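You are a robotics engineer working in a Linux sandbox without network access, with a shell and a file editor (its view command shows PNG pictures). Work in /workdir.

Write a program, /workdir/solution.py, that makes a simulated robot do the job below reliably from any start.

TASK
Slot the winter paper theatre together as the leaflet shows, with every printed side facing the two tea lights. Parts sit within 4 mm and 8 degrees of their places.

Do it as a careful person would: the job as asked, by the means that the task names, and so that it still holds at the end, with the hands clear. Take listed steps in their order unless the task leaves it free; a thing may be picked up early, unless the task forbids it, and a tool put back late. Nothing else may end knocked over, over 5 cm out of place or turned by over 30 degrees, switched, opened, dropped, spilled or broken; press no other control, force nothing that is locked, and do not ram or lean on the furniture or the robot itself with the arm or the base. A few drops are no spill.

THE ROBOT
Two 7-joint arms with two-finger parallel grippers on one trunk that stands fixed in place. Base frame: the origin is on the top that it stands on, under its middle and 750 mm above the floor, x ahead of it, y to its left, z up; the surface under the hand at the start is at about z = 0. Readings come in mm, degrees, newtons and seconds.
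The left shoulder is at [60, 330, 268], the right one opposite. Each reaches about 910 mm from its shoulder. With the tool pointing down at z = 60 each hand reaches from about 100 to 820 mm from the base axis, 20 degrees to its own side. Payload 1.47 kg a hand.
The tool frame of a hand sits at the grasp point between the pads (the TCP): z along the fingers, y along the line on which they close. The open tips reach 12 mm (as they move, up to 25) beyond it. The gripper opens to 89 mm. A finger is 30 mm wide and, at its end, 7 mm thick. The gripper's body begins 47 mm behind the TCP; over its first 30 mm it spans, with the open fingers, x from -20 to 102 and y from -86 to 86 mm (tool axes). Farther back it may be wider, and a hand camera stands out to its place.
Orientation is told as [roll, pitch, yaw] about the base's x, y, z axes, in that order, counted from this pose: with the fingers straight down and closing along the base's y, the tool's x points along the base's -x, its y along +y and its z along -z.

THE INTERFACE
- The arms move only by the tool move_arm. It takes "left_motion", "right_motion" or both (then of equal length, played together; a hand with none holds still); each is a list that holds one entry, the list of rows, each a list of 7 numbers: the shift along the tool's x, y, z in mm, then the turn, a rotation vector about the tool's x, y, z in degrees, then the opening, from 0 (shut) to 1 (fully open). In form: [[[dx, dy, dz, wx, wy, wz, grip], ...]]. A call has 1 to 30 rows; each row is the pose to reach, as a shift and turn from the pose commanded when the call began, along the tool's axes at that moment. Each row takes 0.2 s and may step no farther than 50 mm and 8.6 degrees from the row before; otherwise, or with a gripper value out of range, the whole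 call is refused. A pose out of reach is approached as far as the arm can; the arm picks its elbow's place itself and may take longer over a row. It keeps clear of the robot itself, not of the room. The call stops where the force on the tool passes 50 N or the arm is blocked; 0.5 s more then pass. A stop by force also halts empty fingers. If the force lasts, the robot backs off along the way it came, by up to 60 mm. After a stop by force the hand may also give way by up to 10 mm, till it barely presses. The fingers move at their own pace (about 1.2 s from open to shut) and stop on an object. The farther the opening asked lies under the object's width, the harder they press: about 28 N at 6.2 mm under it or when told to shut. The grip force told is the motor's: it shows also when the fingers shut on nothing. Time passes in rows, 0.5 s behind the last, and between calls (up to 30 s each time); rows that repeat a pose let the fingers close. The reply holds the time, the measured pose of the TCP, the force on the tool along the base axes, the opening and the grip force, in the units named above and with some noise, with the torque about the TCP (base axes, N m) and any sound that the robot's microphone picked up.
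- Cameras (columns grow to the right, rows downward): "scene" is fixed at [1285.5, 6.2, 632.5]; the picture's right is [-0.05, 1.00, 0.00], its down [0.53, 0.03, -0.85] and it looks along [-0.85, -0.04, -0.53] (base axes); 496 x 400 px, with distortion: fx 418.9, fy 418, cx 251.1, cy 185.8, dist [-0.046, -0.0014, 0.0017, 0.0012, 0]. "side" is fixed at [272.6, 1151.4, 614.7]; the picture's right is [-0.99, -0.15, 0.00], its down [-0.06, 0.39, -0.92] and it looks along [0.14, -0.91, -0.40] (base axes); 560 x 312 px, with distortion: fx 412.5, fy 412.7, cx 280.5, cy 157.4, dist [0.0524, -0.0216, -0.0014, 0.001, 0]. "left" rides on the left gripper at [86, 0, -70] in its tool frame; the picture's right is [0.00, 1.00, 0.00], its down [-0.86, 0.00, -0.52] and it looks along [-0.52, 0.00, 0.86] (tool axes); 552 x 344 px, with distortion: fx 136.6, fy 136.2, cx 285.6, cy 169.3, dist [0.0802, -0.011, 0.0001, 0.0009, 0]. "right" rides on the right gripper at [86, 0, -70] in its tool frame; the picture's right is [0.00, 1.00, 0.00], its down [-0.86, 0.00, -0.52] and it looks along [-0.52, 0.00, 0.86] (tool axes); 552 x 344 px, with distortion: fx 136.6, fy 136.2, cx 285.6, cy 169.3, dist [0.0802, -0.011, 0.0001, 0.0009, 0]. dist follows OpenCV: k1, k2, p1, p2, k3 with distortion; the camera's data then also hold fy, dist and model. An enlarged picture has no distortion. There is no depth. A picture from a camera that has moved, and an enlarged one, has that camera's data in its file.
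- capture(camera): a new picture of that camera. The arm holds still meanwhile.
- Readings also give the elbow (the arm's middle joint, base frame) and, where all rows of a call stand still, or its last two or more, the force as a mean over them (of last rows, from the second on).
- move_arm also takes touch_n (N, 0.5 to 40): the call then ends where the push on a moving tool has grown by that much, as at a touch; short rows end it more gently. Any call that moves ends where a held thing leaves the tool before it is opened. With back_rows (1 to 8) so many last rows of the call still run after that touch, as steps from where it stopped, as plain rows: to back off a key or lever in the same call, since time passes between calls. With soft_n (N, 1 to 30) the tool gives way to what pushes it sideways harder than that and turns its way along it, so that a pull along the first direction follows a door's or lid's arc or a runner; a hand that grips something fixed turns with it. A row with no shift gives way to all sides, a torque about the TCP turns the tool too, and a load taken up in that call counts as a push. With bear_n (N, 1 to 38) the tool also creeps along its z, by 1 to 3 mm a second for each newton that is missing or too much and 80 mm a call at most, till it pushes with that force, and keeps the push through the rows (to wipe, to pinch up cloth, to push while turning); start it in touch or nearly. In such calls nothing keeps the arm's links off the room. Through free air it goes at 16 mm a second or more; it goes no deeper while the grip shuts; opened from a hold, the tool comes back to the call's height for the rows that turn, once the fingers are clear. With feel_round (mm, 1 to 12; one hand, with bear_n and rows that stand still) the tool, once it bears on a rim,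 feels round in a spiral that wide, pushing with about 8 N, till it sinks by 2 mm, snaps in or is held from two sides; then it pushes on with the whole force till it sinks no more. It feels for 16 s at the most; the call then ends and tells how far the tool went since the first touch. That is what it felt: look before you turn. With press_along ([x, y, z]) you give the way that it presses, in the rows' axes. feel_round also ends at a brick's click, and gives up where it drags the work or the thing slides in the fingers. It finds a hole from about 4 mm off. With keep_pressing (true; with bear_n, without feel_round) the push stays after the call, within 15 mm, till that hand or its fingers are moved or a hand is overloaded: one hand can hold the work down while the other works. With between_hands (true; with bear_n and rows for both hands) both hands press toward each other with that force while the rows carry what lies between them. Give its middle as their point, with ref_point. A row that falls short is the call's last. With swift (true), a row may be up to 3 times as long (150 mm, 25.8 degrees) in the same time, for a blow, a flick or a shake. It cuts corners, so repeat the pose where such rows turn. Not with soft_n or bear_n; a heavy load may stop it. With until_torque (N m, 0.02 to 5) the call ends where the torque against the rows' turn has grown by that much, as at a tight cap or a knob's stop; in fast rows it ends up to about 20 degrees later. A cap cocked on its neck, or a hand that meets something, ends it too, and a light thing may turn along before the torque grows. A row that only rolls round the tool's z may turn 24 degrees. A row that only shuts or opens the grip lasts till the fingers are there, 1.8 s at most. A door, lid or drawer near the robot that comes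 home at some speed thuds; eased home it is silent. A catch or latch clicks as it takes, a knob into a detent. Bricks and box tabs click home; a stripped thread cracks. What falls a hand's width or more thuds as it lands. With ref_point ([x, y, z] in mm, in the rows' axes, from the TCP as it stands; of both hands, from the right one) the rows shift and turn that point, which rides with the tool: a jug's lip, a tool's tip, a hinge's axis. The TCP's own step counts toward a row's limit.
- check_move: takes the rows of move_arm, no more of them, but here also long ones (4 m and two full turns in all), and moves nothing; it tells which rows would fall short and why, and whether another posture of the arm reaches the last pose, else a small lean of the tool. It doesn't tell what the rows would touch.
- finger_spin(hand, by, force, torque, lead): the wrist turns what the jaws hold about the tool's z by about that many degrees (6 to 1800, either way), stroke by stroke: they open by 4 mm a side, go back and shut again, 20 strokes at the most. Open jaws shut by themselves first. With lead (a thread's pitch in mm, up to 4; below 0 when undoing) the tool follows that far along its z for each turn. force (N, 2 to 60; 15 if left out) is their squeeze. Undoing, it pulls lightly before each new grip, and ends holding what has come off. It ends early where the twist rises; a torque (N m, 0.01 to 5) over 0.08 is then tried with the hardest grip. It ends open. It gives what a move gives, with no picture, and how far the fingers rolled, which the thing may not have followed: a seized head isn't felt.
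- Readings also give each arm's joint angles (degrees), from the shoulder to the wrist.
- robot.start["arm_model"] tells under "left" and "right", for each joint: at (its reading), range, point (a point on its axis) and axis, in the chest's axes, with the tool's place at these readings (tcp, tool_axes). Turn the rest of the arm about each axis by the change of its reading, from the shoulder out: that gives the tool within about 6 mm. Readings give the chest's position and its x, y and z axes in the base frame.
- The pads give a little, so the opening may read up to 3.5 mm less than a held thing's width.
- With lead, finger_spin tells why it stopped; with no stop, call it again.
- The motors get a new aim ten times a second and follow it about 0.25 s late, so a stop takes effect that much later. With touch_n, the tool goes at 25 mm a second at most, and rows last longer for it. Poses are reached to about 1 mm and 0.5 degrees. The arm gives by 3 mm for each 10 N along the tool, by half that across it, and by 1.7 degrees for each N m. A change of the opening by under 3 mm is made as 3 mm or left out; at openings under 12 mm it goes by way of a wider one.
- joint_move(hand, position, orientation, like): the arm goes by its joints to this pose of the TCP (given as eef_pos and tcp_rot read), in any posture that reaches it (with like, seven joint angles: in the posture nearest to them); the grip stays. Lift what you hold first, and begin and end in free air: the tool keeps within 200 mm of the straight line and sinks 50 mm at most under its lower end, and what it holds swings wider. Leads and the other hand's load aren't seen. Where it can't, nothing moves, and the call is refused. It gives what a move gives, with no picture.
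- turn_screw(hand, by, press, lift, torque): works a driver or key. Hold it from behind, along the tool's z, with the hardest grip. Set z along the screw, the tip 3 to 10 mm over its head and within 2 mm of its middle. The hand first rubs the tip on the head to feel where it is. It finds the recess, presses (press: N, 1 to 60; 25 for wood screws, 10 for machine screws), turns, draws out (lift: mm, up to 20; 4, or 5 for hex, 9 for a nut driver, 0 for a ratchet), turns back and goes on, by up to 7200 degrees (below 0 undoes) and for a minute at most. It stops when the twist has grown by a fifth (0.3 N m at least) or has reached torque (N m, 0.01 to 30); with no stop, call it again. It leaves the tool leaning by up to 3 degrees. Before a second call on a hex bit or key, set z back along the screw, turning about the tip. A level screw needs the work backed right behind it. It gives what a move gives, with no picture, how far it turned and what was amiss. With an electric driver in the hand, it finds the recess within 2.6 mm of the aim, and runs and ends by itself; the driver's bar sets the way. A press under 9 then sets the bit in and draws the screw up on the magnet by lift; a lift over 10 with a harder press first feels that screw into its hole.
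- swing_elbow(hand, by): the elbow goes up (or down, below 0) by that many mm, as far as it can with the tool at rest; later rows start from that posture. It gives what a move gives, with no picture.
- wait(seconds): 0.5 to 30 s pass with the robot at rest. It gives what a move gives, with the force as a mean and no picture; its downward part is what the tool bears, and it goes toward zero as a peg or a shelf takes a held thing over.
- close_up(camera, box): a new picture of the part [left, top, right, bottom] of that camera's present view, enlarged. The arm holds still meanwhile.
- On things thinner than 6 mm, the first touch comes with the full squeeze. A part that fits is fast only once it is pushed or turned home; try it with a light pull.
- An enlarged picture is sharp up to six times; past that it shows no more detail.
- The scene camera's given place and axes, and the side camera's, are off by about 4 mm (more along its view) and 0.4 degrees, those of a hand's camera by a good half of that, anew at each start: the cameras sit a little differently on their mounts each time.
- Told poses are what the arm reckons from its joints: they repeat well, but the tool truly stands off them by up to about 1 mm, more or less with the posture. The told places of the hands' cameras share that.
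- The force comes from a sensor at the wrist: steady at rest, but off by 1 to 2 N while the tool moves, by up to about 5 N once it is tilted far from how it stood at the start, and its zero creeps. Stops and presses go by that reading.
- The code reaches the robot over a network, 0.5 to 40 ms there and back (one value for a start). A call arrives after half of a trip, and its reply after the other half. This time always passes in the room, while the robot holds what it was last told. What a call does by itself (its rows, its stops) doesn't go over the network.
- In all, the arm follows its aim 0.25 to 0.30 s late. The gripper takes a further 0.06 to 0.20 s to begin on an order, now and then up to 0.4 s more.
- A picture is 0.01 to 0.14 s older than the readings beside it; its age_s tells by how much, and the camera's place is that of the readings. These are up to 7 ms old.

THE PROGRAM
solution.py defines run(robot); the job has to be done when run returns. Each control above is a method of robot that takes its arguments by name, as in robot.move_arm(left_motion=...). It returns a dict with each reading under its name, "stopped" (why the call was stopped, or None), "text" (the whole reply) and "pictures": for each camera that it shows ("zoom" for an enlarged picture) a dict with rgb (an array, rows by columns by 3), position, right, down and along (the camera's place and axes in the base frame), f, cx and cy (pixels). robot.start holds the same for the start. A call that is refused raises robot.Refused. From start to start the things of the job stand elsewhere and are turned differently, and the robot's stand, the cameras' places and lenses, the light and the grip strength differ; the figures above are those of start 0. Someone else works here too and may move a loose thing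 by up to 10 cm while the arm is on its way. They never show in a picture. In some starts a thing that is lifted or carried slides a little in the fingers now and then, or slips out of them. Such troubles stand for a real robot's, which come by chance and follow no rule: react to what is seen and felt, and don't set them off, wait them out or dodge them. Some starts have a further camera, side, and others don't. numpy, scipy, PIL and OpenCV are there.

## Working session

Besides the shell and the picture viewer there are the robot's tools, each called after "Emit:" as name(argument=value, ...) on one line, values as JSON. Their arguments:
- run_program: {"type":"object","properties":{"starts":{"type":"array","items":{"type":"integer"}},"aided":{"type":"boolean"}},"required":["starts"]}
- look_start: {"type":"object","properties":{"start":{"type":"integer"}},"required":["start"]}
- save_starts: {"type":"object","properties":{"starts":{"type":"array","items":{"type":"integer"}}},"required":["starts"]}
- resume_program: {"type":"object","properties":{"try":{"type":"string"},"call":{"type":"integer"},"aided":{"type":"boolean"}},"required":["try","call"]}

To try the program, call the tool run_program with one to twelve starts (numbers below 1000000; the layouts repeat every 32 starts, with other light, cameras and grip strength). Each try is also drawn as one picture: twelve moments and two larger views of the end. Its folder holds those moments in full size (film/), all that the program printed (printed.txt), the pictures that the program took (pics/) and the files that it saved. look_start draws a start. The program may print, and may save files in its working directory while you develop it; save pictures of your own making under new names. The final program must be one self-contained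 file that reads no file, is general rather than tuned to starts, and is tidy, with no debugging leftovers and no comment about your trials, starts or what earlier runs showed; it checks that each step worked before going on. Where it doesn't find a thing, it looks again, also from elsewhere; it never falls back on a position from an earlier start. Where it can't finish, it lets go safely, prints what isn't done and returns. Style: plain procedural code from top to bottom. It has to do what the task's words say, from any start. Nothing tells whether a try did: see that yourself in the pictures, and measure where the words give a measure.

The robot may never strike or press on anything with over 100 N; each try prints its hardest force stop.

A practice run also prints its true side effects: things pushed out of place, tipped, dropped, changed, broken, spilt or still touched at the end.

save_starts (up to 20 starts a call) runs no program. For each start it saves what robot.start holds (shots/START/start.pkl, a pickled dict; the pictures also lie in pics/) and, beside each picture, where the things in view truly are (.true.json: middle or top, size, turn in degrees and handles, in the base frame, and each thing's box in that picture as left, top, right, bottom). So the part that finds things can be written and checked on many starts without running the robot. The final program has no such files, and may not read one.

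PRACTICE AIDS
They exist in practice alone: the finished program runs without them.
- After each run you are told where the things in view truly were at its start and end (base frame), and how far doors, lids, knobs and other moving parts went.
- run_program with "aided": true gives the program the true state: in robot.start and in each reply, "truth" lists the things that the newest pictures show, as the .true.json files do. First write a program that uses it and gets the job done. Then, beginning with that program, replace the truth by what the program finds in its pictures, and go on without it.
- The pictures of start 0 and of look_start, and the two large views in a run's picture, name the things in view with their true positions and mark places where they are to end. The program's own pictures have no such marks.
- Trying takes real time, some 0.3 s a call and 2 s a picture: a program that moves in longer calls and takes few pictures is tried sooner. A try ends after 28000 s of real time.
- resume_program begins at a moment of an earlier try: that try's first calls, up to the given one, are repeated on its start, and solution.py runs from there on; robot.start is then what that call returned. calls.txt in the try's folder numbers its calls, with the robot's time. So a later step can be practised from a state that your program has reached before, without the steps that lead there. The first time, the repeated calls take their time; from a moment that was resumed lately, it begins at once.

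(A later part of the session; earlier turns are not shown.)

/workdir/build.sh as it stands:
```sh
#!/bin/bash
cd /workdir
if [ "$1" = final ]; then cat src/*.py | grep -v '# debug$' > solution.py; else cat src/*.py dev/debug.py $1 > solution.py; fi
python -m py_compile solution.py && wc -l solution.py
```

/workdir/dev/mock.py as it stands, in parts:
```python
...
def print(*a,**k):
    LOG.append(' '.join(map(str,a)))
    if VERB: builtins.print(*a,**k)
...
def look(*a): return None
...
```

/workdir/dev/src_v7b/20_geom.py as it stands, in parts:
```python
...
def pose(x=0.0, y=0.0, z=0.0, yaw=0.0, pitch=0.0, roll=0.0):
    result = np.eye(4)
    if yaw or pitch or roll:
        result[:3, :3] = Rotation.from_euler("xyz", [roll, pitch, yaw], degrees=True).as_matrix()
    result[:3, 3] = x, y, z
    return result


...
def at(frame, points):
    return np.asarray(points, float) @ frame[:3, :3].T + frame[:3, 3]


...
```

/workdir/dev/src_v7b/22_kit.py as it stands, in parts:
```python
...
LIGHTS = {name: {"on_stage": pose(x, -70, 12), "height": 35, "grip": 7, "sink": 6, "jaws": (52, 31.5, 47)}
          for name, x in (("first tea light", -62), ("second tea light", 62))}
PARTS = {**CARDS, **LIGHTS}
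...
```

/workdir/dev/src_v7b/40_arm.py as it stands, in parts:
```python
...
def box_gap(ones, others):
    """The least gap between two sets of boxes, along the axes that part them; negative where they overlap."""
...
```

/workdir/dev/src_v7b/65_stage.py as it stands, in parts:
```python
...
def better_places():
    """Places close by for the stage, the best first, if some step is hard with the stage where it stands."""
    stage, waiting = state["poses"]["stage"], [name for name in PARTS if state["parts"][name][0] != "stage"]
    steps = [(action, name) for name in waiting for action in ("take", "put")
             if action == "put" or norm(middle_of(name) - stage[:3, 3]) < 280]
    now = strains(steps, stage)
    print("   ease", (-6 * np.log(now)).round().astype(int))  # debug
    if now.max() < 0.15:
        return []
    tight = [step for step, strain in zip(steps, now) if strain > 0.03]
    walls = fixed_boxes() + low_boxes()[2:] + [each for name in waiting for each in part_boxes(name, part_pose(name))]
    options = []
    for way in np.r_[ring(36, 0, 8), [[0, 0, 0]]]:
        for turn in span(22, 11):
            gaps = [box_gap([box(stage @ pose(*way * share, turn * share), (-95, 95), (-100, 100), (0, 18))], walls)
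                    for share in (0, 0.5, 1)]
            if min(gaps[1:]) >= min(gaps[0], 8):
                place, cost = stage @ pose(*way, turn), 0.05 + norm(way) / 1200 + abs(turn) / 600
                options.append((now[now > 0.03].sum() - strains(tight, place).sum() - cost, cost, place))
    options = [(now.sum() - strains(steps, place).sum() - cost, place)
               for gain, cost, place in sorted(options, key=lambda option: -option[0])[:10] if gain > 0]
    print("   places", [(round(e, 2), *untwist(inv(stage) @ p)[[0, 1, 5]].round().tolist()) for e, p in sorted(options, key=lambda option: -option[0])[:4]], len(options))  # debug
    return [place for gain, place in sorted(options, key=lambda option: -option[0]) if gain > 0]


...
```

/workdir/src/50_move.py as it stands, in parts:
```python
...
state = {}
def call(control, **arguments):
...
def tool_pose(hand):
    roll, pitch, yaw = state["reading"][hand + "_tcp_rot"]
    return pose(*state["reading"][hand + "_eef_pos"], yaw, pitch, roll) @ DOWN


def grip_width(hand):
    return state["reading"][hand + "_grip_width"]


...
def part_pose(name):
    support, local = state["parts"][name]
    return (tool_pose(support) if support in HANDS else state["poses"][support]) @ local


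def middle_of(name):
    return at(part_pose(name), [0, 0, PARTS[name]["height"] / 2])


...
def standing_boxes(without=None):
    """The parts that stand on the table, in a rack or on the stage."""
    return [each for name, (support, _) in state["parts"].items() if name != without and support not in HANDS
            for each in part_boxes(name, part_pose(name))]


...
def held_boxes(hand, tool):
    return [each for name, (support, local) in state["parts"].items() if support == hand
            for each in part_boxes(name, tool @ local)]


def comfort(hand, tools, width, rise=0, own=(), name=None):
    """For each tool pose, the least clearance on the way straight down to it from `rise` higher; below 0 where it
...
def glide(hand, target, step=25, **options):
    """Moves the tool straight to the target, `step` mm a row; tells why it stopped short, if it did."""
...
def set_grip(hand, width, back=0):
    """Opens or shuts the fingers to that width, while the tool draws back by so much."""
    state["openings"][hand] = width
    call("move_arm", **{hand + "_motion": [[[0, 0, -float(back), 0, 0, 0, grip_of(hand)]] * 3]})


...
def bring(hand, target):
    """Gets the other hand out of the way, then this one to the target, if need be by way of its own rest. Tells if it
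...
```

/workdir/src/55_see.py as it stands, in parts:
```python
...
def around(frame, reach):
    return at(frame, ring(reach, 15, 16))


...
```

```bash
cd /workdir && sed -n '1,5p;25,66p' runs/049_start145/log.txt | cut -c1-170; sed -n '249,$p' runs/049_start145/log.txt | cut -c1-150
```

```text
   5 leaflet [ 342. -188.] 91 0.87
   5 stage [ 498. -242.] 124 0.83
   5 figure rack [476.  80.] 91 0.59
   5 panel rack [ 542. -616.] 86 0.41
  11 leaflet [ 356. -191.] 91 0.9 0.72
  71 calibrated right [ 2.39  0.34  0.07  0.12 -0.37  0.15] [0.21 0.17 0.23 0.19 0.19 0.21]
  76    scene stage [  0.5 -14.8   0.4] 1.0 327
  76    scene figure rack [-9.2  8.5 -0. ] 0.78 182
  76    scene panel rack [-9.3  9.5 -0. ] 0.82 198
  76 scene [ 1.53  1.48  1.73  0.04  0.46 -0.31]
  76    scene stage [-0.  -1.3  0.4] 1.0 327
  76    scene figure rack [ 0.  -1.5 -0. ] 0.8 182
  76    scene panel rack [-0.  -0.8 -0. ] 0.85 194
  76 scene [ 1.68  1.35  1.54  0.04  0.45 -0.29]
  76    scene stage [-0.5 -1.2  0.4] 1.0 327
  76    scene figure rack [ 0.  -1.5 -0. ] 0.8 182
  76    scene panel rack [-0.  -0.5 -0. ] 0.85 194
  76 scene [ 1.7   1.09  1.3   0.02  0.46 -0.24]
  76    scene stage [-0.  -1.5  0. ] 0.99 327
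  76    scene figure rack [ 0.  -1.5 -0. ] 0.78 182
  76    scene panel rack [-0.  -0.8 -0. ] 0.84 194
  76 scene [ 1.87 -0.53 -0.66 -0.06  0.5  -0.02]
  80    light first tea light [611.  40.   3.] 0.67
  83    light second tea light [657. 124.   3.] 0.63
  83    ease [29 29 29 29 29 29 29 29 29 26 29 27 29 29 29 23  9 -1 28]
  83    places [(np.float64(1.26), -25.0, 25.0, 11.0), (np.float64(1.24), 36.0, -0.0, 22.0), (np.float64(1.22), -0.0, 36.0, 0.0), (np.float64(1.2), 25.0, 25.0, 22.0)] 10
  83    shift stage right [ 81. -70.  38.   0.   0.  90.] 46.0 [-25.  25.   0.   0.  -0.  11.]
  90    measure stage [ 0.15  0.49 -0.13  0.  ] z -0.14 0.75 292 682
  92    measure stage [-0.01 -0.17  0.08 -0.06] z -0.06 0.64 217 453
  95    gripped 20.6
 103    recognise stage [ -4.   0. 180.] 0.93
 103    measure stage [ 0.08 -0.07 -0.06  0.07] z -0.06 0.8 260 850
 103 == cottage call 103 t 209.9
 103 cottage right merit 29 grasp [  0.   0.  57.   0.   0. 180.]
 107    measure figure rack [ 1.5  -3.43 -1.14 -0.28] z 0.33 0.89 184 184
 109    measure figure rack [ 0.25 -0.17  0.05 -0.01] z 0.38 0.93 134 134
 112    gripped [ 0.2 -0.1  0.4 -0.1  0.1  0.1] 2.8 25.2
 114 Slipped out of the fingers: the cottage.
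 132    found cottage [515.  49.   6.  -3.  -4.  87.] 0.23 4
 132 cottage right merit 29 grasp [  0.   0.  57.   0.   0. 180.]
 137    measure figure rack [-0.2   0.07 -0.01 -0.06] z 0.37 0.9 205 205
 139    measure figure rack [ 0.08  0.11 -0.45  0.03] z -0.08 0.82 136 136
 142    gripped [-0.6  0.1 -0.  -0.   0.  -0.4] 2.8 25.1
 145    [ lifted [ 0.4 -0.2  0.4] yaw 0 tilt 0 ] w 2.8 call 145
 146    meet 0 [520. 125. 200.   0.   0.   0.] 82
 151    held [-0.5  0.   0.1 -0.  -0.5  0. ] [0.55 0.54]
 151    deliver cottage right stage [22. 70.] [[29.]]
 548    measure stage [-0.14  0.38  0.   -0.02] z -0.1 0.9 152 168
 550    [ near [0.1 0.  0.3] yaw 0 tilt 0 ] w 2.8 call 550
 551    lowered [-0.3  0.2 -0.1 -0.1 -0.   0.2] short 0.1 [0.1, 0.2, 0.5]
 553    [ placed [0.6 0.4 0.6] yaw 0 tilt 0 ] w 14.7 call 553
 556    leans nights:-0.1/0 hill:0.2/0 forest:0.5/0 icicle:0.0/0 curtai:0.3/0 firstc:-0.0/0 second:0.2/0 starcr:0.3/0
 557    measure stage [ 0.13 -0.32  0.19  0.03] z 0.09 0.87 169 185
 558 == sleigh call 558 t 940.2
 558 sleigh left merit 22 grasp [ -3.  -2.  47.   5. -26.  91.]
 565    measure figure rack [ 0.51 -0.28  0.71 -0.06] z 0.94 0.85 206 206
 567    measure figure rack [-0.13  0.   -0.37 -0.18] z 0.57 0.73 185 185
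 570    gripped [ 0.1 -0.  -0.4  0.  -0.2 -0.2] 38.8 17.5
 573    [ lifted [-0.6  0.6 -0.4] yaw 0 tilt 1 ] w 38.8 call 573
 573    deliver sleigh left stage [  0. -70.] [[17.]]
 577    measure stage [ 0.07  1.37 -0.24  0.13] z -0.16 0.94 191 207
 580    measure stage [ 0.14  0.02  0.14 -0.02] z -0.02 0.94 190 206
 582    [ near [ 0.6 -1.  -1.1] yaw 0 tilt 1 ] w 38.8 call 582
 583    lowered [ 0.2 -0.4 -0.9  0.1  0.   0.3] short 0.9 [-0.5, 1.0, 0.9]
 585    [ placed [ 0.4 -1.   0.5] yaw 0 tilt 0 ] w 48.6 call 585
 588    leans nights:-0.1/0 hill:0.2/0 forest:0.5/0 icicle:0.0/0 curtai:0.3/0 firstc:0.1/0 second:0.1/0 starcr:0.3/0
 589    measure stage [-0.3  -0.17 -0.17  0.08] z -0.18 0.96 190 190
 590 == first tea light call 590 t 989.1
 590 first tea light right merit 11 grasp [ -0. -12.  35.  16. -16.  89.]
 598    measure first tea light [-0.64  1.36 -0.93] 0.81 48
 600    measure first tea light [-0.18  0.23 -0.01] 0.83 48
 603    gripped [-0.2  0.4 -1.  -0.3  0.3  0.2] 35.7 7.9
 606    [ lifted [-0.3  1.7 -0.1] yaw -144 tilt 0 ] w 35.7 call 606
 606    deliver first tea light right stage [-62. -70.] [[9.]]
 609    measure stage [-0.13 -1.51 -0.34 -0.22] z -0.52 0.91 193 193
 612    measure stage [ 0.28  0.65 -0.02 -0.05] z -0.55 0.93 165 165
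 614    [ near [ 0.6  1.7 -0.4] yaw -144 tilt 0 ] w 35.7 call 614
 616    bore 1.3
 616    lowered [-0.9  0.  -1.  -0.  -0.3 -0.1] short 1.3 [0.1, 1.4, 3.1]
 618    [ placed [-0.1  2.5  1. ] yaw -145 tilt 0 ] w 45.5 call 618
 621    leans nights:-0.1/0 hill:0.2/0 forest:-0.2/0 icicle:-0.7/0 curtai:-0.4/0 firstc:0.6/0 second:-0.4/0 starcr:0.3/0
 622    measure stage [-1.19  2.26  0.15 -0.8 ] z -0.39 0.9 193 193
 623    measure first tea light [-0.51 -1.08  0.42] 0.83 48
 623 == second tea light call 623 t 1044.2
 623 second tea light right merit 28 grasp [ -0. -12.  35.  16. -16.  89.]
 627    measure second tea light [-1.35 -0.89 -0.93] 0.79 48
 629    measure second tea light [-0.18 -0.26 -0.  ] 0.79 48
 632    gripped [-0.2  0.4 -0.   0.1  0.1 -0.1] 35.7 8.1
 635    [ lifted [-0.6  1.2 -0.2] yaw 125 tilt 0 ] w 35.7 call 635
 635    deliver second tea light right stage [ 62. -70.] [[22.]]
 638    measure stage [-0.    0.39  0.14  0.07] z -0.25 0.96 226 226
 641    measure stage [ 0.16  0.3   0.13 -0.09] z -0.12 0.91 173 173
 643    [ near [-0.1  2.3  0.1] yaw 125 tilt 0 ] w 35.7 call 643
 645    bore 3.0
 646    swayed 2.7
 646    lowered [-2.1  1.3 -2.2 -0.1  0.  -0.1] short 2.7 [-1.3, -0.6, 4.1]
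 648    [ placed [-1.3  2.5  0.6] yaw 125 tilt 0 ] w 45.5 call 648
 651    leans nights:-0.8/0 hill:0.2/0 forest:-0.2/0 icicle:-0.7/0 curtai:0.3/0 firstc:-0.3/0 second:-0.2/0 starcr:-0.4/0
 652    measure stage [-3.04  2.23 -0.21 -0.23] z -0.33 0.93 226 226
 653    measure second tea light [-0.58 -0.98  0.36] 0.8 48
 657    measure stage [-0.19 -0.47  0.18  0.02] z -0.15 0.88 147 147
 659    measure stage [-0.15  0.04  0.27 -0.07] z 0.13 0.9 147 147
 661    lean moon crest [0.5 0. ] 0.53
 662    leans nights:-0.8/0 hill:0.2/0 forest:-0.2/0 icicle:-0.7/0 curtai:0.3/0 firstc:-0.6/0 second:0.1/0 starcr:-0.4/0
 666    measure stage [ 0.62  0.01 -0.41  0.08] z -0.28 0.87 170 170
 668    measure stage [-0.13  0.1  -0.06  0.03] z -0.34 0.89 170 170
 670    lean star crest [0.5 0. ] 0.47
 671    leans nights:-0.8/0 hill:0.2/0 forest:-0.2/0 icicle:-0.7/0 curtai:0.3/0 firstc:-0.5/0 second:-0.0/0 starcr:-0.4/0
 671 The theatre is put together.
 674 FINALE t 1118.6 calls 674 seen 15 worst 1.1 odd {} []
```

```bash
cd /workdir && tail -3 /tmp/m0.txt | cut -c1-150; grep -E "light|lowered|bore|swayed|placed|near|lifted" runs/049_start141/log.txt | tail -32 | cut -c1-150; for r in runs/049_*; do echo $r $(awk '/== first tea/,0' $r/log.txt | grep -E "\[ near" | sed 's/.*near \[\([^]]*\)\].*/(\1)/' | tr '\n' ' ') $(awk '/== first tea/,0' $r/log.txt | grep -E "lowered" | sed 's/.*short \([^ ]*\) .*/s\1/' | tr '\n' ' '); done
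```

```text
12 ok | low [] shift [-6, 4, 0] over [0, 0, 0] ref 0 short [] [] 17 s
13 ok | low [] shift [9, 3, 0] over [113, 154, 0] ref 0 short [] [] 14 s
14 ok | low [] shift [8, -1, 0] over [0, 0, 0] ref 0 short [] [] 16 s
 704    lowered [-0.1  0.1  0.2 -0.2 -0.1 -0.2] short -0.2 [-2.2, -1.1, 4.8]
 706    [ placed [ 0.5 -1.3  0.5] yaw -1 tilt 0 ] w 48.7 call 706
 711 == first tea light call 711 t 1215.8
 711 first tea light right merit 24 grasp [ -0. -11.  36.  28. -28.  87.]
 715    measure first tea light [-4.01 -1.25 -0.01] 0.82 48
 717    measure first tea light [-1.27 -0.5   0.06] 0.5 48
 723    [ lifted [3.5 4.9 0.4] yaw 50 tilt 0 ] w 33.5 call 723
 723    deliver first tea light right stage [-62. -70.] [[16.]]
 731    [ near [ 2.2  3.9 -1.1] yaw 51 tilt 0 ] w 33.5 call 731
 733    bore 3.0
 733    lowered [-1.1 -0.9 -2.9  0.1 -0.1  0.1] short 3.0 [-1.0, -2.8, 2.5]
 735    [ placed [3.5 2.  0.2] yaw 50 tilt 0 ] w 44.3 call 735
 740    measure first tea light [-0.23 -0.84 -0.  ] 0.8 48
 740 == second tea light call 740 t 1259.6
 740 second tea light right merit 28 grasp [ -0. -12.  35.  16. -16.  89.]
 747    measure second tea light [-6.18  0.83 -0.02] 0.89 48
 749    measure second tea light [0.06 0.54 0.  ] 0.86 48
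 755    [ lifted [-2.1  2.2 -0.3] yaw -33 tilt 0 ] w 35.6 call 755
 755    deliver second tea light right stage [ 62. -70.] [[22.]]
 757 Slipped out of the fingers: the second tea light.
 764    light second tea light [565. -83.   3.] 0.71
 764 second tea light right merit 28 grasp [ -0. -12.  35.  16. -16.  89.]
 774    measure second tea light [-1.34  2.66 -0.01] 0.86 48
 776    measure second tea light [0.05 0.56 0.  ] 0.81 48
 782    [ lifted [-1.4  3.1 -0.2] yaw -85 tilt 0 ] w 35.3 call 782
 782    deliver second tea light right stage [ 62. -70.] [[22.]]
 793    [ near [ 1.2 -0.7  0.1] yaw -85 tilt 1 ] w 35.3 call 793
 795    bore 0.6
 795    lowered [ 0.  -0.4 -0.6  0.1  0.1  0. ] short 0.6 [-0.8, -1.3, 3.3]
 797    [ placed [ 1.2 -1.5 -0.2] yaw -85 tilt 0 ] w 45.9 call 797
 802    measure second tea light [ 0.47 -0.63  0.46] 0.83 48
 829 FINALE t 1387.1 calls 829 seen 15 worst 2.6 odd {'first tea light': ([-2.0, 1.7, 0.5], 0, 11.0)} []
runs/049_start128 (-0.3 -1.2 -0.4) (-0.1 -0.9 0.2) s0.2 s-0.7
runs/049_start129 (-0.4 -0.5 -0.3) (-0.8 -0.2 -1.8) (-0.2 0.3 -0.5) s0.0 s2.1 s-0.4
runs/049_start131 (-0.2 -0.8 -0.8) ( 0.4 -0. 0.1) s1.9 s0.2
runs/049_start137 ( 0. 0.9 -0.8) s2.6
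runs/049_start138 (-0.8 3.4 -1.1) (-0.6 0. -0.4) ( 0.9 1.5 -1.6) s0.9 s0.6 s1.4
runs/049_start139 (0.3 1.1 0. ) (0.3 1.2 0.5) (-0.3 -0.2 -1. ) s0.4 s-0.2 s0.1
runs/049_start141 ( 2.2 3.9 -1.1) ( 1.2 -0.7 0.1) s3.0 s0.6
runs/049_start143 (-0.5 -0.4 -0.5) (0.4 0.1 0.1) s0.7 s0.3
runs/049_start145 ( 0.6 1.7 -0.4) (-0.1 2.3 0.1) s1.3 s2.7
runs/049_start155 ( 0.2 1.8 -1. ) ( 0.8 0.6 -1. ) s0.3 s0.9
runs/049_start157 ( 0.4 -1.2 0.6) (-1.3 0.1 -0.7) s0.4 s-0.2
runs/049_start159 (-4.7 0.3 3. ) (-1.1 0.2 0.1) (-0.7 -0.4 -0.3) s3.2 s0.0 s-0.2
```

```bash
cd /workdir && sed -i 's/ring(36, 0, 8)/ring(32, 0, 8)/' src/65_stage.py; (timeout 560 python dev/mock.py 3 10 31 9 > /tmp/m0.txt 2>&1 &) ; timeout 560 python dev/mock.py 17 21 27 29 49 53 > /tmp/m1.txt 2>&1; sleep 15; cat /tmp/m0.txt /tmp/m1.txt | cut -c1-190
```

```text
3 ok | low [(4, 'sleigh')] shift [-10, 30, 0] over [0, 0, 184] ref 0 short [] [] 197 s
10 ok | low [] shift [11, 30, 0] over [250, 133, 128] ref 0 short [] [] 140 s

17 ok | low [] shift [41, 1, 22] over [150, 140, 146] ref 0 short [] [] 116 s
21 ok | low [] shift [-16, 23, 0] over [0, 0, 0] ref 0 short [] [] 102 s
27 ok | low [] shift [5, 31, 0] over [0, 0, 65] ref 0 short [] [] 104 s
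29 ok | low [(5, 'second tea light')] shift [-11, 0, 0] over [0, 0, 0] ref 0 short [] [] 28 s
49 ok | low [] shift [-3, 1, 0] over [0, 0, 0] ref 0 short [] [] 16 s
53 ok | low [] shift [-12, 2, 0] over [0, 0, 0] ref 0 short [] [] 17 s
```

```bash
cd /workdir && pkill -f mock.py; cat > dev/inject2.py <<'EOF'

_deliver = deliver; _DONE = set()
def deliver(name, tried):
    rng = np.random.default_rng(int(abs(state["poses"]["leaflet"][0, 3] * 70)) + len(name) * 31)
    if name in LIGHTS and name not in _DONE:
        _DONE.add(name); hand, held = state["parts"][name]
        goal = state["poses"]["stage"] @ PARTS[name]["on_stage"]; now = tool_pose(hand)
        for _ in range(20):
            t = rng.uniform(0.1, 0.95); T = pose(*((goal - part_pose(name))[:2, 3] * t + rng.normal(0, 12, 2)), rng.uniform(0, 120)) @ now
            if comfort(hand, [T], 45)[0] > 10 and box_gap(held_boxes(hand, T), standing_boxes()) > 15: bring(hand, T); break
        print("INJECT", name, part_pose(name)[:3, 3].round()); w = state["openings"][hand]; c = middle_of(name)
        glide(hand, tool_pose(hand) @ pose(pitch=rng.normal(0, 8), roll=rng.normal(0, 4)))
        set_grip(hand, grip_width(hand) + 8)
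        try: set_grip(hand, w); call("wait", seconds=0.5)
        except Dropped:
            state["parts"][name] = ("nowhere", part_pose(name))
            call("wait", seconds=1); look("scene", around(pose(*c[:2]), 200))
            print("   LANDED", [(t["centre"], t["tilt"], at(inv(state["poses"]["stage"]), t["centre"]).round()) for t in _TRUTH["last"] if "light" in t["name"]])
            raise
    _deliver(name, tried)
EOF
cp -r src dev/src_v8; ./build.sh dev/inject2.py
```

```text
2345 solution.py
```

Emit:
run_program(starts=[163,170,177,181,187,191,169,161], aided=true)

```text
start 163: the program ran to its end; ended at 1354 s after 810 calls; force stops 0; side effects: none; picture: runs/050_start163/film.png
truly, at the start (base frame, mm): theatre stage middle [495.0, 4.0, 9.0], turned -96.0 degrees; curtain panel middle [540.0, -392.0, 61.0], turned 80.0 degrees; icicle panel middle [621.0, -406.0, 61.0], turned 80.0 degrees; forest panel middle [502.0, -385.0, 61.0], turned 80.0 degrees; hill panel middle [581.0, -399.0, 61.0], turned 80.0 degrees; night sky panel middle [463.0, -378.0, 61.0], turned 80.0 degrees; card cottage middle [515.0, 245.0, 37.0], turned 98.0 degrees; card deer middle [505.0, 313.0, 34.0], turned 98.0 degrees; card fox middle [563.0, 291.0, 29.0], turned 98.0 degrees; card snowman middle [554.0, 352.0, 34.0], turned 98.0 degrees; card sleigh middle [573.0, 225.0, 23.0], turned 98.0 degrees; notched comb middle [562.0, -277.0, 20.0], turned 170.0 degrees; battery tea light middle [475.0, 406.0, 23.0], turned -108.0 degrees; notched comb middle [568.0, -240.0, 20.0], turned 170.0 degrees; battery tea light middle [626.0, 269.0, 23.0], turned 155.0 degrees; star crest middle [455.0, 272.0, 28.0], turned 98.0 degrees
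truly, at the end (base frame, mm): theatre stage middle [527.0, -8.0, 9.0], turned -97.0 degrees; curtain panel middle [494.0, -4.0, 62.0], turned -97.0 degrees; icicle panel middle [524.0, -8.0, 62.0], turned -97.0 degrees; forest panel middle [554.0, -12.0, 62.0], turned -97.0 degrees; hill panel middle [583.0, -15.0, 62.0], turned -97.0 degrees; night sky panel middle [613.0, -19.0, 62.0], turned -97.0 degrees; card cottage middle [594.0, -39.0, 38.0], turned -97.0 degrees; card deer middle [569.0, 5.0, 35.0], turned -97.0 degrees; card fox middle [533.0, -39.0, 30.0], turned -97.0 degrees; card snowman middle [512.0, 34.0, 35.0], turned -97.0 degrees; card sleigh middle [458.0, 0.0, 24.0], turned -97.0 degrees; notched comb middle [548.0, -75.0, 117.0], turned 173.0 degrees; battery tea light middle [465.0, 62.0, 30.0], turned -146.0 degrees; notched comb middle [564.0, 52.0, 117.0], turned 173.0 degrees; battery tea light middle [632.0, 305.0, 23.0], turned 53.0 degrees; star crest middle [496.0, -4.0, 143.0], turned -97.0 degrees
Slipped out of the fingers: the first tea light.
Slipped out of the fingers: the second tea light.
UNFINISHED the second tea light cannot be set down
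Stopped: the second tea light cannot be set down. Not yet in place: second tea light.
FINALE t 1353.8 calls 810 seen 14 worst 4.6 odd {'first comb': ([-0.3, 3.9, 0.0], 0, -90.0), 'second comb': ([-0.3, 4.6, 0.0], 0, -90.0), 'star crest': ([0.1, 3.7, 0.5], 0, 0.0)} ['the second tea light cannot be set down']

start 170: the program ran to its end; ended at 2413 s after 1275 calls; force stops 0; side effects: none; picture: runs/050_start170/film.png
truly, at the start (base frame, mm): theatre stage middle [490.0, 167.0, 9.0], turned -93.0 degrees; curtain panel middle [557.0, -190.0, 61.0], turned 85.0 degrees; icicle panel middle [639.0, -197.0, 61.0], turned 85.0 degrees; forest panel middle [520.0, -186.0, 61.0], turned 85.0 degrees; hill panel middle [600.0, -193.0, 61.0], turned 85.0 degrees; night sky panel middle [480.0, -183.0, 61.0], turned 85.0 degrees; card cottage middle [511.0, 406.0, 37.0], turned 89.0 degrees; card deer middle [513.0, 474.0, 34.0], turned 89.0 degrees; card fox middle [567.0, 444.0, 29.0], turned 89.0 degrees; card snowman middle [568.0, 505.0, 34.0], turned 89.0 degrees; card sleigh middle [566.0, 376.0, 23.0], turned 89.0 degrees; notched comb middle [570.0, -73.0, 20.0], turned 175.0 degrees; battery tea light middle [636.0, 525.0, 23.0], turned 134.0 degrees; notched comb middle [573.0, -36.0, 20.0], turned 175.0 degrees; battery tea light middle [620.0, 425.0, 23.0], turned 83.0 degrees; star crest middle [457.0, 443.0, 28.0], turned 89.0 degrees
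truly, at the end (base frame, mm): theatre stage middle [525.0, 164.0, 9.0], turned -93.0 degrees; curtain panel middle [490.0, 165.0, 62.0], turned -93.0 degrees; icicle panel middle [520.0, 164.0, 62.0], turned -93.0 degrees; forest panel middle [550.0, 162.0, 62.0], turned -93.0 degrees; hill panel middle [580.0, 161.0, 62.0], turned -93.0 degrees; night sky panel middle [610.0, 159.0, 62.0], turned -93.0 degrees; card cottage middle [594.0, 138.0, 38.0], turned -93.0 degrees; card deer middle [566.0, 179.0, 35.0], turned -93.0 degrees; card fox middle [534.0, 134.0, 30.0], turned -93.0 degrees; card snowman middle [507.0, 205.0, 35.0], turned -93.0 degrees; card sleigh middle [456.0, 166.0, 24.0], turned -93.0 degrees; notched comb middle [547.0, 99.0, 117.0], turned 177.0 degrees; battery tea light middle [459.0, 229.0, 30.0], turned 37.0 degrees; notched comb middle [553.0, 226.0, 117.0], turned 177.0 degrees; battery tea light middle [583.0, 282.0, 18.0], turned -155.0 degrees; star crest middle [490.0, 166.0, 143.0], turned -93.0 degrees
Slipped out of the fingers: the first tea light.
Slipped out of the fingers: the second tea light.
UNFINISHED the second tea light cannot be found
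The theatre is put together.
FINALE t 2413.4 calls 1274 seen 14 worst 1.2 odd {} ['the second tea light cannot be found']

start 177: the program ran to its end; ended at 1245 s after 737 calls; force stops 0; side effects: none; picture: runs/050_start177/film.png
truly, at the start (base frame, mm): theatre stage middle [511.0, -236.0, 9.0], turned -56.0 degrees; curtain panel middle [551.0, -608.0, 61.0], turned 85.0 degrees; icicle panel middle [633.0, -616.0, 61.0], turned 85.0 degrees; forest panel middle [513.0, -604.0, 61.0], turned 85.0 degrees; hill panel middle [593.0, -612.0, 61.0], turned 85.0 degrees; night sky panel middle [473.0, -601.0, 61.0], turned 85.0 degrees; card cottage middle [514.0, 50.0, 37.0], turned 90.0 degrees; card deer middle [514.0, 118.0, 34.0], turned 90.0 degrees; card fox middle [569.0, 88.0, 29.0], turned 90.0 degrees; card snowman middle [569.0, 150.0, 34.0], turned 90.0 degrees; card sleigh middle [569.0, 21.0, 23.0], turned 90.0 degrees; notched comb middle [564.0, -492.0, 20.0], turned 175.0 degrees; battery tea light middle [611.0, 41.0, 23.0], turned 96.0 degrees; notched comb middle [568.0, -455.0, 20.0], turned 175.0 degrees; battery tea light middle [657.0, 124.0, 23.0], turned 85.0 degrees; star crest middle [459.0, 85.0, 28.0], turned 90.0 degrees
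truly, at the end (base frame, mm): theatre stage middle [536.0, -212.0, 9.0], turned -56.0 degrees; curtain panel middle [507.0, -231.0, 62.0], turned -56.0 degrees; icicle panel middle [532.0, -215.0, 62.0], turned -56.0 degrees; forest panel middle [557.0, -198.0, 62.0], turned -56.0 degrees; hill panel middle [582.0, -181.0, 62.0], turned -56.0 degrees; night sky panel middle [607.0, -164.0, 62.0], turned -56.0 degrees; card cottage middle [607.0, -191.0, 38.0], turned -56.0 degrees; card deer middle [559.0, -175.0, 35.0], turned -56.0 degrees; card fox middle [561.0, -231.0, 30.0], turned -56.0 degrees; card snowman middle [497.0, -190.0, 35.0], turned -56.0 degrees; card sleigh middle [479.0, -252.0, 24.0], turned -56.0 degrees; notched comb middle [593.0, -251.0, 117.0], turned -146.0 degrees; battery tea light middle [443.0, -200.0, 30.0], turned -147.0 degrees; notched comb middle [521.0, -145.0, 117.0], turned -146.0 degrees; battery tea light middle [513.0, -302.0, 30.0], turned 67.0 degrees; star crest middle [507.0, -231.0, 143.0], turned -56.0 degrees
Slipped out of the fingers: the first tea light.
Slipped out of the fingers: the second tea light.
The theatre is put together.
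FINALE t 1245.3 calls 737 seen 15 worst 0.9 odd {} []

start 181: the program ran to its end; ended at 1294 s after 758 calls; force stops 0; side effects: none; picture: runs/050_start181/film.png
truly, at the start (base frame, mm): theatre stage middle [507.0, -224.0, 9.0], turned -119.0 degrees; curtain panel middle [564.0, -565.0, 61.0], turned 94.0 degrees; icicle panel middle [647.0, -559.0, 61.0], turned 94.0 degrees; forest panel middle [527.0, -567.0, 61.0], turned 94.0 degrees; hill panel middle [607.0, -562.0, 61.0], turned 94.0 degrees; night sky panel middle [487.0, -570.0, 61.0], turned 94.0 degrees; card cottage middle [514.0, 50.0, 37.0], turned 90.0 degrees; card deer middle [514.0, 118.0, 34.0], turned 90.0 degrees; card fox middle [569.0, 88.0, 29.0], turned 90.0 degrees; card snowman middle [569.0, 150.0, 34.0], turned 90.0 degrees; card sleigh middle [569.0, 21.0, 23.0], turned 90.0 degrees; notched comb middle [559.0, -448.0, 20.0], turned -176.0 degrees; battery tea light middle [610.0, 182.0, 23.0], turned -138.0 degrees; notched comb middle [556.0, -411.0, 20.0], turned -176.0 degrees; battery tea light middle [344.0, 60.0, 18.0], turned 53.0 degrees; star crest middle [459.0, 85.0, 28.0], turned 90.0 degrees
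truly, at the end (base frame, mm): theatre stage middle [535.0, -221.0, 9.0], turned -120.0 degrees; curtain panel middle [504.0, -203.0, 62.0], turned -120.0 degrees; icicle panel middle [530.0, -218.0, 62.0], turned -120.0 degrees; forest panel middle [556.0, -233.0, 62.0], turned -120.0 degrees; hill panel middle [582.0, -248.0, 62.0], turned -120.0 degrees; night sky panel middle [608.0, -263.0, 62.0], turned -120.0 degrees; card cottage middle [585.0, -275.0, 38.0], turned -120.0 degrees; card deer middle [578.0, -225.0, 35.0], turned -120.0 degrees; card fox middle [528.0, -252.0, 30.0], turned -120.0 degrees; card snowman middle [537.0, -176.0, 35.0], turned -120.0 degrees; card sleigh middle [473.0, -187.0, 24.0], turned -120.0 degrees; notched comb middle [524.0, -289.0, 117.0], turned 150.0 degrees; battery tea light middle [643.0, 104.0, 23.0], turned -122.0 degrees; notched comb middle [588.0, -178.0, 117.0], turned -30.0 degrees; battery tea light middle [344.0, 60.0, 18.0], turned 53.0 degrees; star crest middle [504.0, -204.0, 143.0], turned -120.0 degrees
Slipped out of the fingers: the first tea light.
UNFINISHED the first tea light cannot be set down
Stopped: the first tea light cannot be set down. Not yet in place: first tea light, second tea light.
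FINALE t 1294.3 calls 758 seen 13 worst 1.2 odd {} ['the first tea light cannot be set down']

start 187: the program ran to its end; ended at 1401 s after 839 calls; force stops 0; side effects: none; picture: runs/050_start187/film.png
truly, at the start (base frame, mm): theatre stage middle [518.0, -8.0, 9.0], turned -103.0 degrees; curtain panel middle [562.0, -331.0, 61.0], turned 87.0 degrees; icicle panel middle [644.0, -336.0, 61.0], turned 87.0 degrees; forest panel middle [524.0, -329.0, 61.0], turned 87.0 degrees; hill panel middle [604.0, -334.0, 61.0], turned 87.0 degrees; night sky panel middle [485.0, -327.0, 61.0], turned 87.0 degrees; card cottage middle [500.0, 239.0, 37.0], turned 90.0 degrees; card deer middle [501.0, 307.0, 34.0], turned 90.0 degrees; card fox middle [555.0, 277.0, 29.0], turned 90.0 degrees; card snowman middle [556.0, 338.0, 34.0], turned 90.0 degrees; card sleigh middle [555.0, 209.0, 23.0], turned 90.0 degrees; notched comb middle [571.0, -215.0, 20.0], turned 177.0 degrees; battery tea light middle [617.0, 262.0, 23.0], turned -142.0 degrees; notched comb middle [573.0, -178.0, 20.0], turned 177.0 degrees; battery tea light middle [536.0, 398.0, 23.0], turned 132.0 degrees; star crest middle [445.0, 274.0, 28.0], turned 90.0 degrees
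truly, at the end (base frame, mm): theatre stage middle [552.0, -9.0, 9.0], turned -102.0 degrees; curtain panel middle [518.0, -2.0, 62.0], turned -102.0 degrees; icicle panel middle [547.0, -9.0, 62.0], turned -102.0 degrees; forest panel middle [576.0, -15.0, 62.0], turned -102.0 degrees; hill panel middle [606.0, -21.0, 62.0], turned -102.0 degrees; night sky panel middle [635.0, -28.0, 62.0], turned -102.0 degrees; card cottage middle [616.0, -45.0, 38.0], turned -102.0 degrees; card deer middle [595.0, 0.0, 35.0], turned -102.0 degrees; card fox middle [556.0, -40.0, 30.0], turned -102.0 degrees; card snowman middle [541.0, 34.0, 35.0], turned -102.0 degrees; card sleigh middle [484.0, 5.0, 24.0], turned -102.0 degrees; notched comb middle [563.0, -78.0, 117.0], turned 168.0 degrees; battery tea light middle [471.0, -55.0, 30.0], turned -108.0 degrees; notched comb middle [590.0, 47.0, 117.0], turned 168.0 degrees; battery tea light middle [496.0, 66.0, 30.0], turned -162.0 degrees; star crest middle [518.0, -2.0, 143.0], turned -102.0 degrees
Slipped out of the fingers: the first tea light.
Slipped out of the fingers: the second tea light.
The theatre is put together.
FINALE t 1401.3 calls 839 seen 15 worst 1.2 odd {} []

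start 191: the program ran to its end; ended at 5685 s after 2203 calls; force stops 0; side effects: none; picture: runs/050_start191/film.png
truly, at the start (base frame, mm): theatre stage middle [578.0, -175.0, 9.0], turned 86.0 degrees; curtain panel middle [563.0, -567.0, 61.0], turned 88.0 degrees; icicle panel middle [646.0, -569.0, 61.0], turned 88.0 degrees; forest panel middle [526.0, -566.0, 61.0], turned 88.0 degrees; hill panel middle [606.0, -568.0, 61.0], turned 88.0 degrees; night sky panel middle [486.0, -565.0, 61.0], turned 88.0 degrees; card cottage middle [504.0, 44.0, 37.0], turned 95.0 degrees; card deer middle [498.0, 112.0, 34.0], turned 95.0 degrees; card fox middle [556.0, 88.0, 29.0], turned 95.0 degrees; card snowman middle [550.0, 149.0, 34.0], turned 95.0 degrees; card sleigh middle [561.0, 20.0, 23.0], turned 95.0 degrees; notched comb middle [569.0, -450.0, 20.0], turned 178.0 degrees; battery tea light middle [644.0, 45.0, 23.0], turned -82.0 degrees; notched comb middle [570.0, -413.0, 20.0], turned 178.0 degrees; battery tea light middle [638.0, 198.0, 23.0], turned 59.0 degrees; star crest middle [446.0, 75.0, 28.0], turned 95.0 degrees
truly, at the end (base frame, mm): theatre stage middle [508.0, -179.0, 9.0], turned 87.0 degrees; curtain panel middle [540.0, -180.0, 62.0], turned 87.0 degrees; icicle panel middle [513.0, -179.0, 62.0], turned 87.0 degrees; forest panel middle [480.0, -177.0, 62.0], turned 87.0 degrees; hill panel middle [492.0, -204.0, 72.0], turned 86.0 degrees; night sky panel middle [423.0, -174.0, 62.0], turned 87.0 degrees; card cottage middle [439.0, -153.0, 38.0], turned 87.0 degrees; card deer middle [467.0, -194.0, 35.0], turned 87.0 degrees; card fox middle [499.0, -148.0, 30.0], turned 87.0 degrees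; card snowman middle [526.0, -219.0, 35.0], turned 87.0 degrees; card sleigh middle [562.0, 20.0, 23.0], turned 95.0 degrees; notched comb middle [567.0, -450.0, 20.0], turned 177.0 degrees; battery tea light middle [645.0, 45.0, 23.0], turned -82.0 degrees; notched comb middle [482.0, -562.0, 20.0], turned 87.0 degrees; battery tea light middle [639.0, 198.0, 23.0], turned 59.0 degrees; star crest middle [447.0, 75.0, 28.0], turned 95.0 degrees
Slipped out of the fingers: the hill.
UNFINISHED the hill lies where no hand can take it
Slipped out of the fingers: the first comb.
UNFINISHED the first comb does not go into its place
Stopped: the first comb does not go into its place. Not yet in place: hill, first comb, second comb, moon crest, star crest, sleigh, first tea light, second tea light.
FINALE t 5685.1 calls 2201 seen 8 worst 3.1 odd {'forest': ([0.4, 3.1, 0.0], 3, 0.0), 'curtain': ([0.9, 3.0, 0.0], 3, 0.0)} ['the hill lies where no hand can take it', 'the first comb does not go into its place']

start 169: the program ran to its end; ended at 926 s after 623 calls; force stops 0; side effects: none; picture: runs/050_start169/film.png
truly, at the start (base frame, mm): theatre stage middle [581.0, -207.0, 9.0], turned 69.0 degrees; curtain panel middle [569.0, -560.0, 61.0], turned 93.0 degrees; icicle panel middle [652.0, -556.0, 61.0], turned 93.0 degrees; forest panel middle [532.0, -563.0, 61.0], turned 93.0 degrees; hill panel middle [612.0, -558.0, 61.0], turned 93.0 degrees; night sky panel middle [492.0, -565.0, 61.0], turned 93.0 degrees; card cottage middle [514.0, 50.0, 37.0], turned 90.0 degrees; card deer middle [514.0, 118.0, 34.0], turned 90.0 degrees; card fox middle [569.0, 88.0, 29.0], turned 90.0 degrees; card snowman middle [569.0, 150.0, 34.0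], turned 90.0 degrees; card sleigh middle [569.0, 21.0, 23.0], turned 90.0 degrees; notched comb middle [565.0, -444.0, 20.0], turned -177.0 degrees; battery tea light middle [339.0, 67.0, 18.0], turned 128.0 degrees; notched comb middle [563.0, -407.0, 20.0], turned -177.0 degrees; battery tea light middle [657.0, 209.0, 23.0], turned -45.0 degrees; star crest middle [459.0, 85.0, 28.0], turned 90.0 degrees
truly, at the end (base frame, mm): theatre stage middle [583.0, -209.0, 9.0], turned 69.0 degrees; curtain panel middle [616.0, -221.0, 62.0], turned 69.0 degrees; icicle panel middle [588.0, -210.0, 62.0], turned 69.0 degrees; forest panel middle [560.0, -199.0, 62.0], turned 69.0 degrees; hill panel middle [532.0, -189.0, 62.0], turned 69.0 degrees; night sky panel middle [504.0, -178.0, 62.0], turned 69.0 degrees; card cottage middle [526.0, -163.0, 38.0], turned 69.0 degrees; card deer middle [540.0, -211.0, 35.0], turned 69.0 degrees; card fox middle [585.0, -177.0, 30.0], turned 69.0 degrees; card snowman middle [587.0, -253.0, 35.0], turned 69.0 degrees; card sleigh middle [649.0, -233.0, 24.0], turned 69.0 degrees; notched comb middle [583.0, -140.0, 117.0], turned 159.0 degrees; battery tea light middle [671.0, -177.0, 30.0], turned -144.0 degrees; notched comb middle [537.0, -259.0, 117.0], turned 159.0 degrees; battery tea light middle [626.0, -292.0, 30.0], turned 100.0 degrees; star crest middle [616.0, -221.0, 143.0], turned 69.0 degrees
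Slipped out of the fingers: the first tea light.
Slipped out of the fingers: the second tea light.
The theatre is put together.
FINALE t 926.4 calls 623 seen 15 worst 1.3 odd {} []

start 161: the program ran to its end; ended at 1403 s after 829 calls; force stops 0; side effects: none; picture: runs/050_start161/film.png
truly, at the start (base frame, mm): theatre stage middle [575.0, -13.0, 9.0], turned -14.0 degrees; curtain panel middle [561.0, -358.0, 61.0], turned 89.0 degrees; icicle panel middle [643.0, -358.0, 61.0], turned 89.0 degrees; forest panel middle [523.0, -357.0, 61.0], turned 89.0 degrees; hill panel middle [603.0, -358.0, 61.0], turned 89.0 degrees; night sky panel middle [483.0, -357.0, 61.0], turned 89.0 degrees; card cottage middle [505.0, 238.0, 37.0], turned 92.0 degrees; card deer middle [503.0, 306.0, 34.0], turned 92.0 degrees; card fox middle [559.0, 278.0, 29.0], turned 92.0 degrees; card snowman middle [557.0, 340.0, 34.0], turned 92.0 degrees; card sleigh middle [561.0, 211.0, 23.0], turned 92.0 degrees; notched comb middle [564.0, -241.0, 20.0], turned 179.0 degrees; battery tea light middle [467.0, 402.0, 23.0], turned 65.0 degrees; notched comb middle [565.0, -204.0, 20.0], turned 179.0 degrees; battery tea light middle [650.0, 282.0, 23.0], turned 46.0 degrees; star crest middle [449.0, 271.0, 28.0], turned 92.0 degrees
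truly, at the end (base frame, mm): theatre stage middle [578.0, -14.0, 9.0], turned -14.0 degrees; curtain panel middle [570.0, -48.0, 62.0], turned -14.0 degrees; icicle panel middle [577.0, -19.0, 62.0], turned -14.0 degrees; forest panel middle [584.0, 10.0, 62.0], turned -14.0 degrees; hill panel middle [592.0, 40.0, 62.0], turned -14.0 degrees; night sky panel middle [599.0, 69.0, 62.0], turned -14.0 degrees; card cottage middle [617.0, 49.0, 38.0], turned -14.0 degrees; card deer middle [571.0, 30.0, 35.0], turned -14.0 degrees; card fox middle [609.0, -11.0, 30.0], turned -14.0 degrees; card snowman middle [534.0, -23.0, 35.0], turned -14.0 degrees; card sleigh middle [562.0, -82.0, 24.0], turned -15.0 degrees; notched comb middle [646.0, -5.0, 117.0], turned 76.0 degrees; battery tea light middle [501.0, -66.0, 30.0], turned -114.0 degrees; notched comb middle [522.0, 26.0, 117.0], turned 76.0 degrees; battery tea light middle [624.0, 10.0, 118.0], turned 31.0 degrees; star crest middle [570.0, -48.0, 143.0], turned -14.0 degrees
Slipped out of the fingers: the first tea light.
Slipped out of the fingers: the second tea light.
UNFINISHED the second tea light lies where no hand can take it
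The theatre is put together.
FINALE t 1402.6 calls 829 seen 14 worst 1.0 odd {} ['the second tea light lies where no hand can take it']
```

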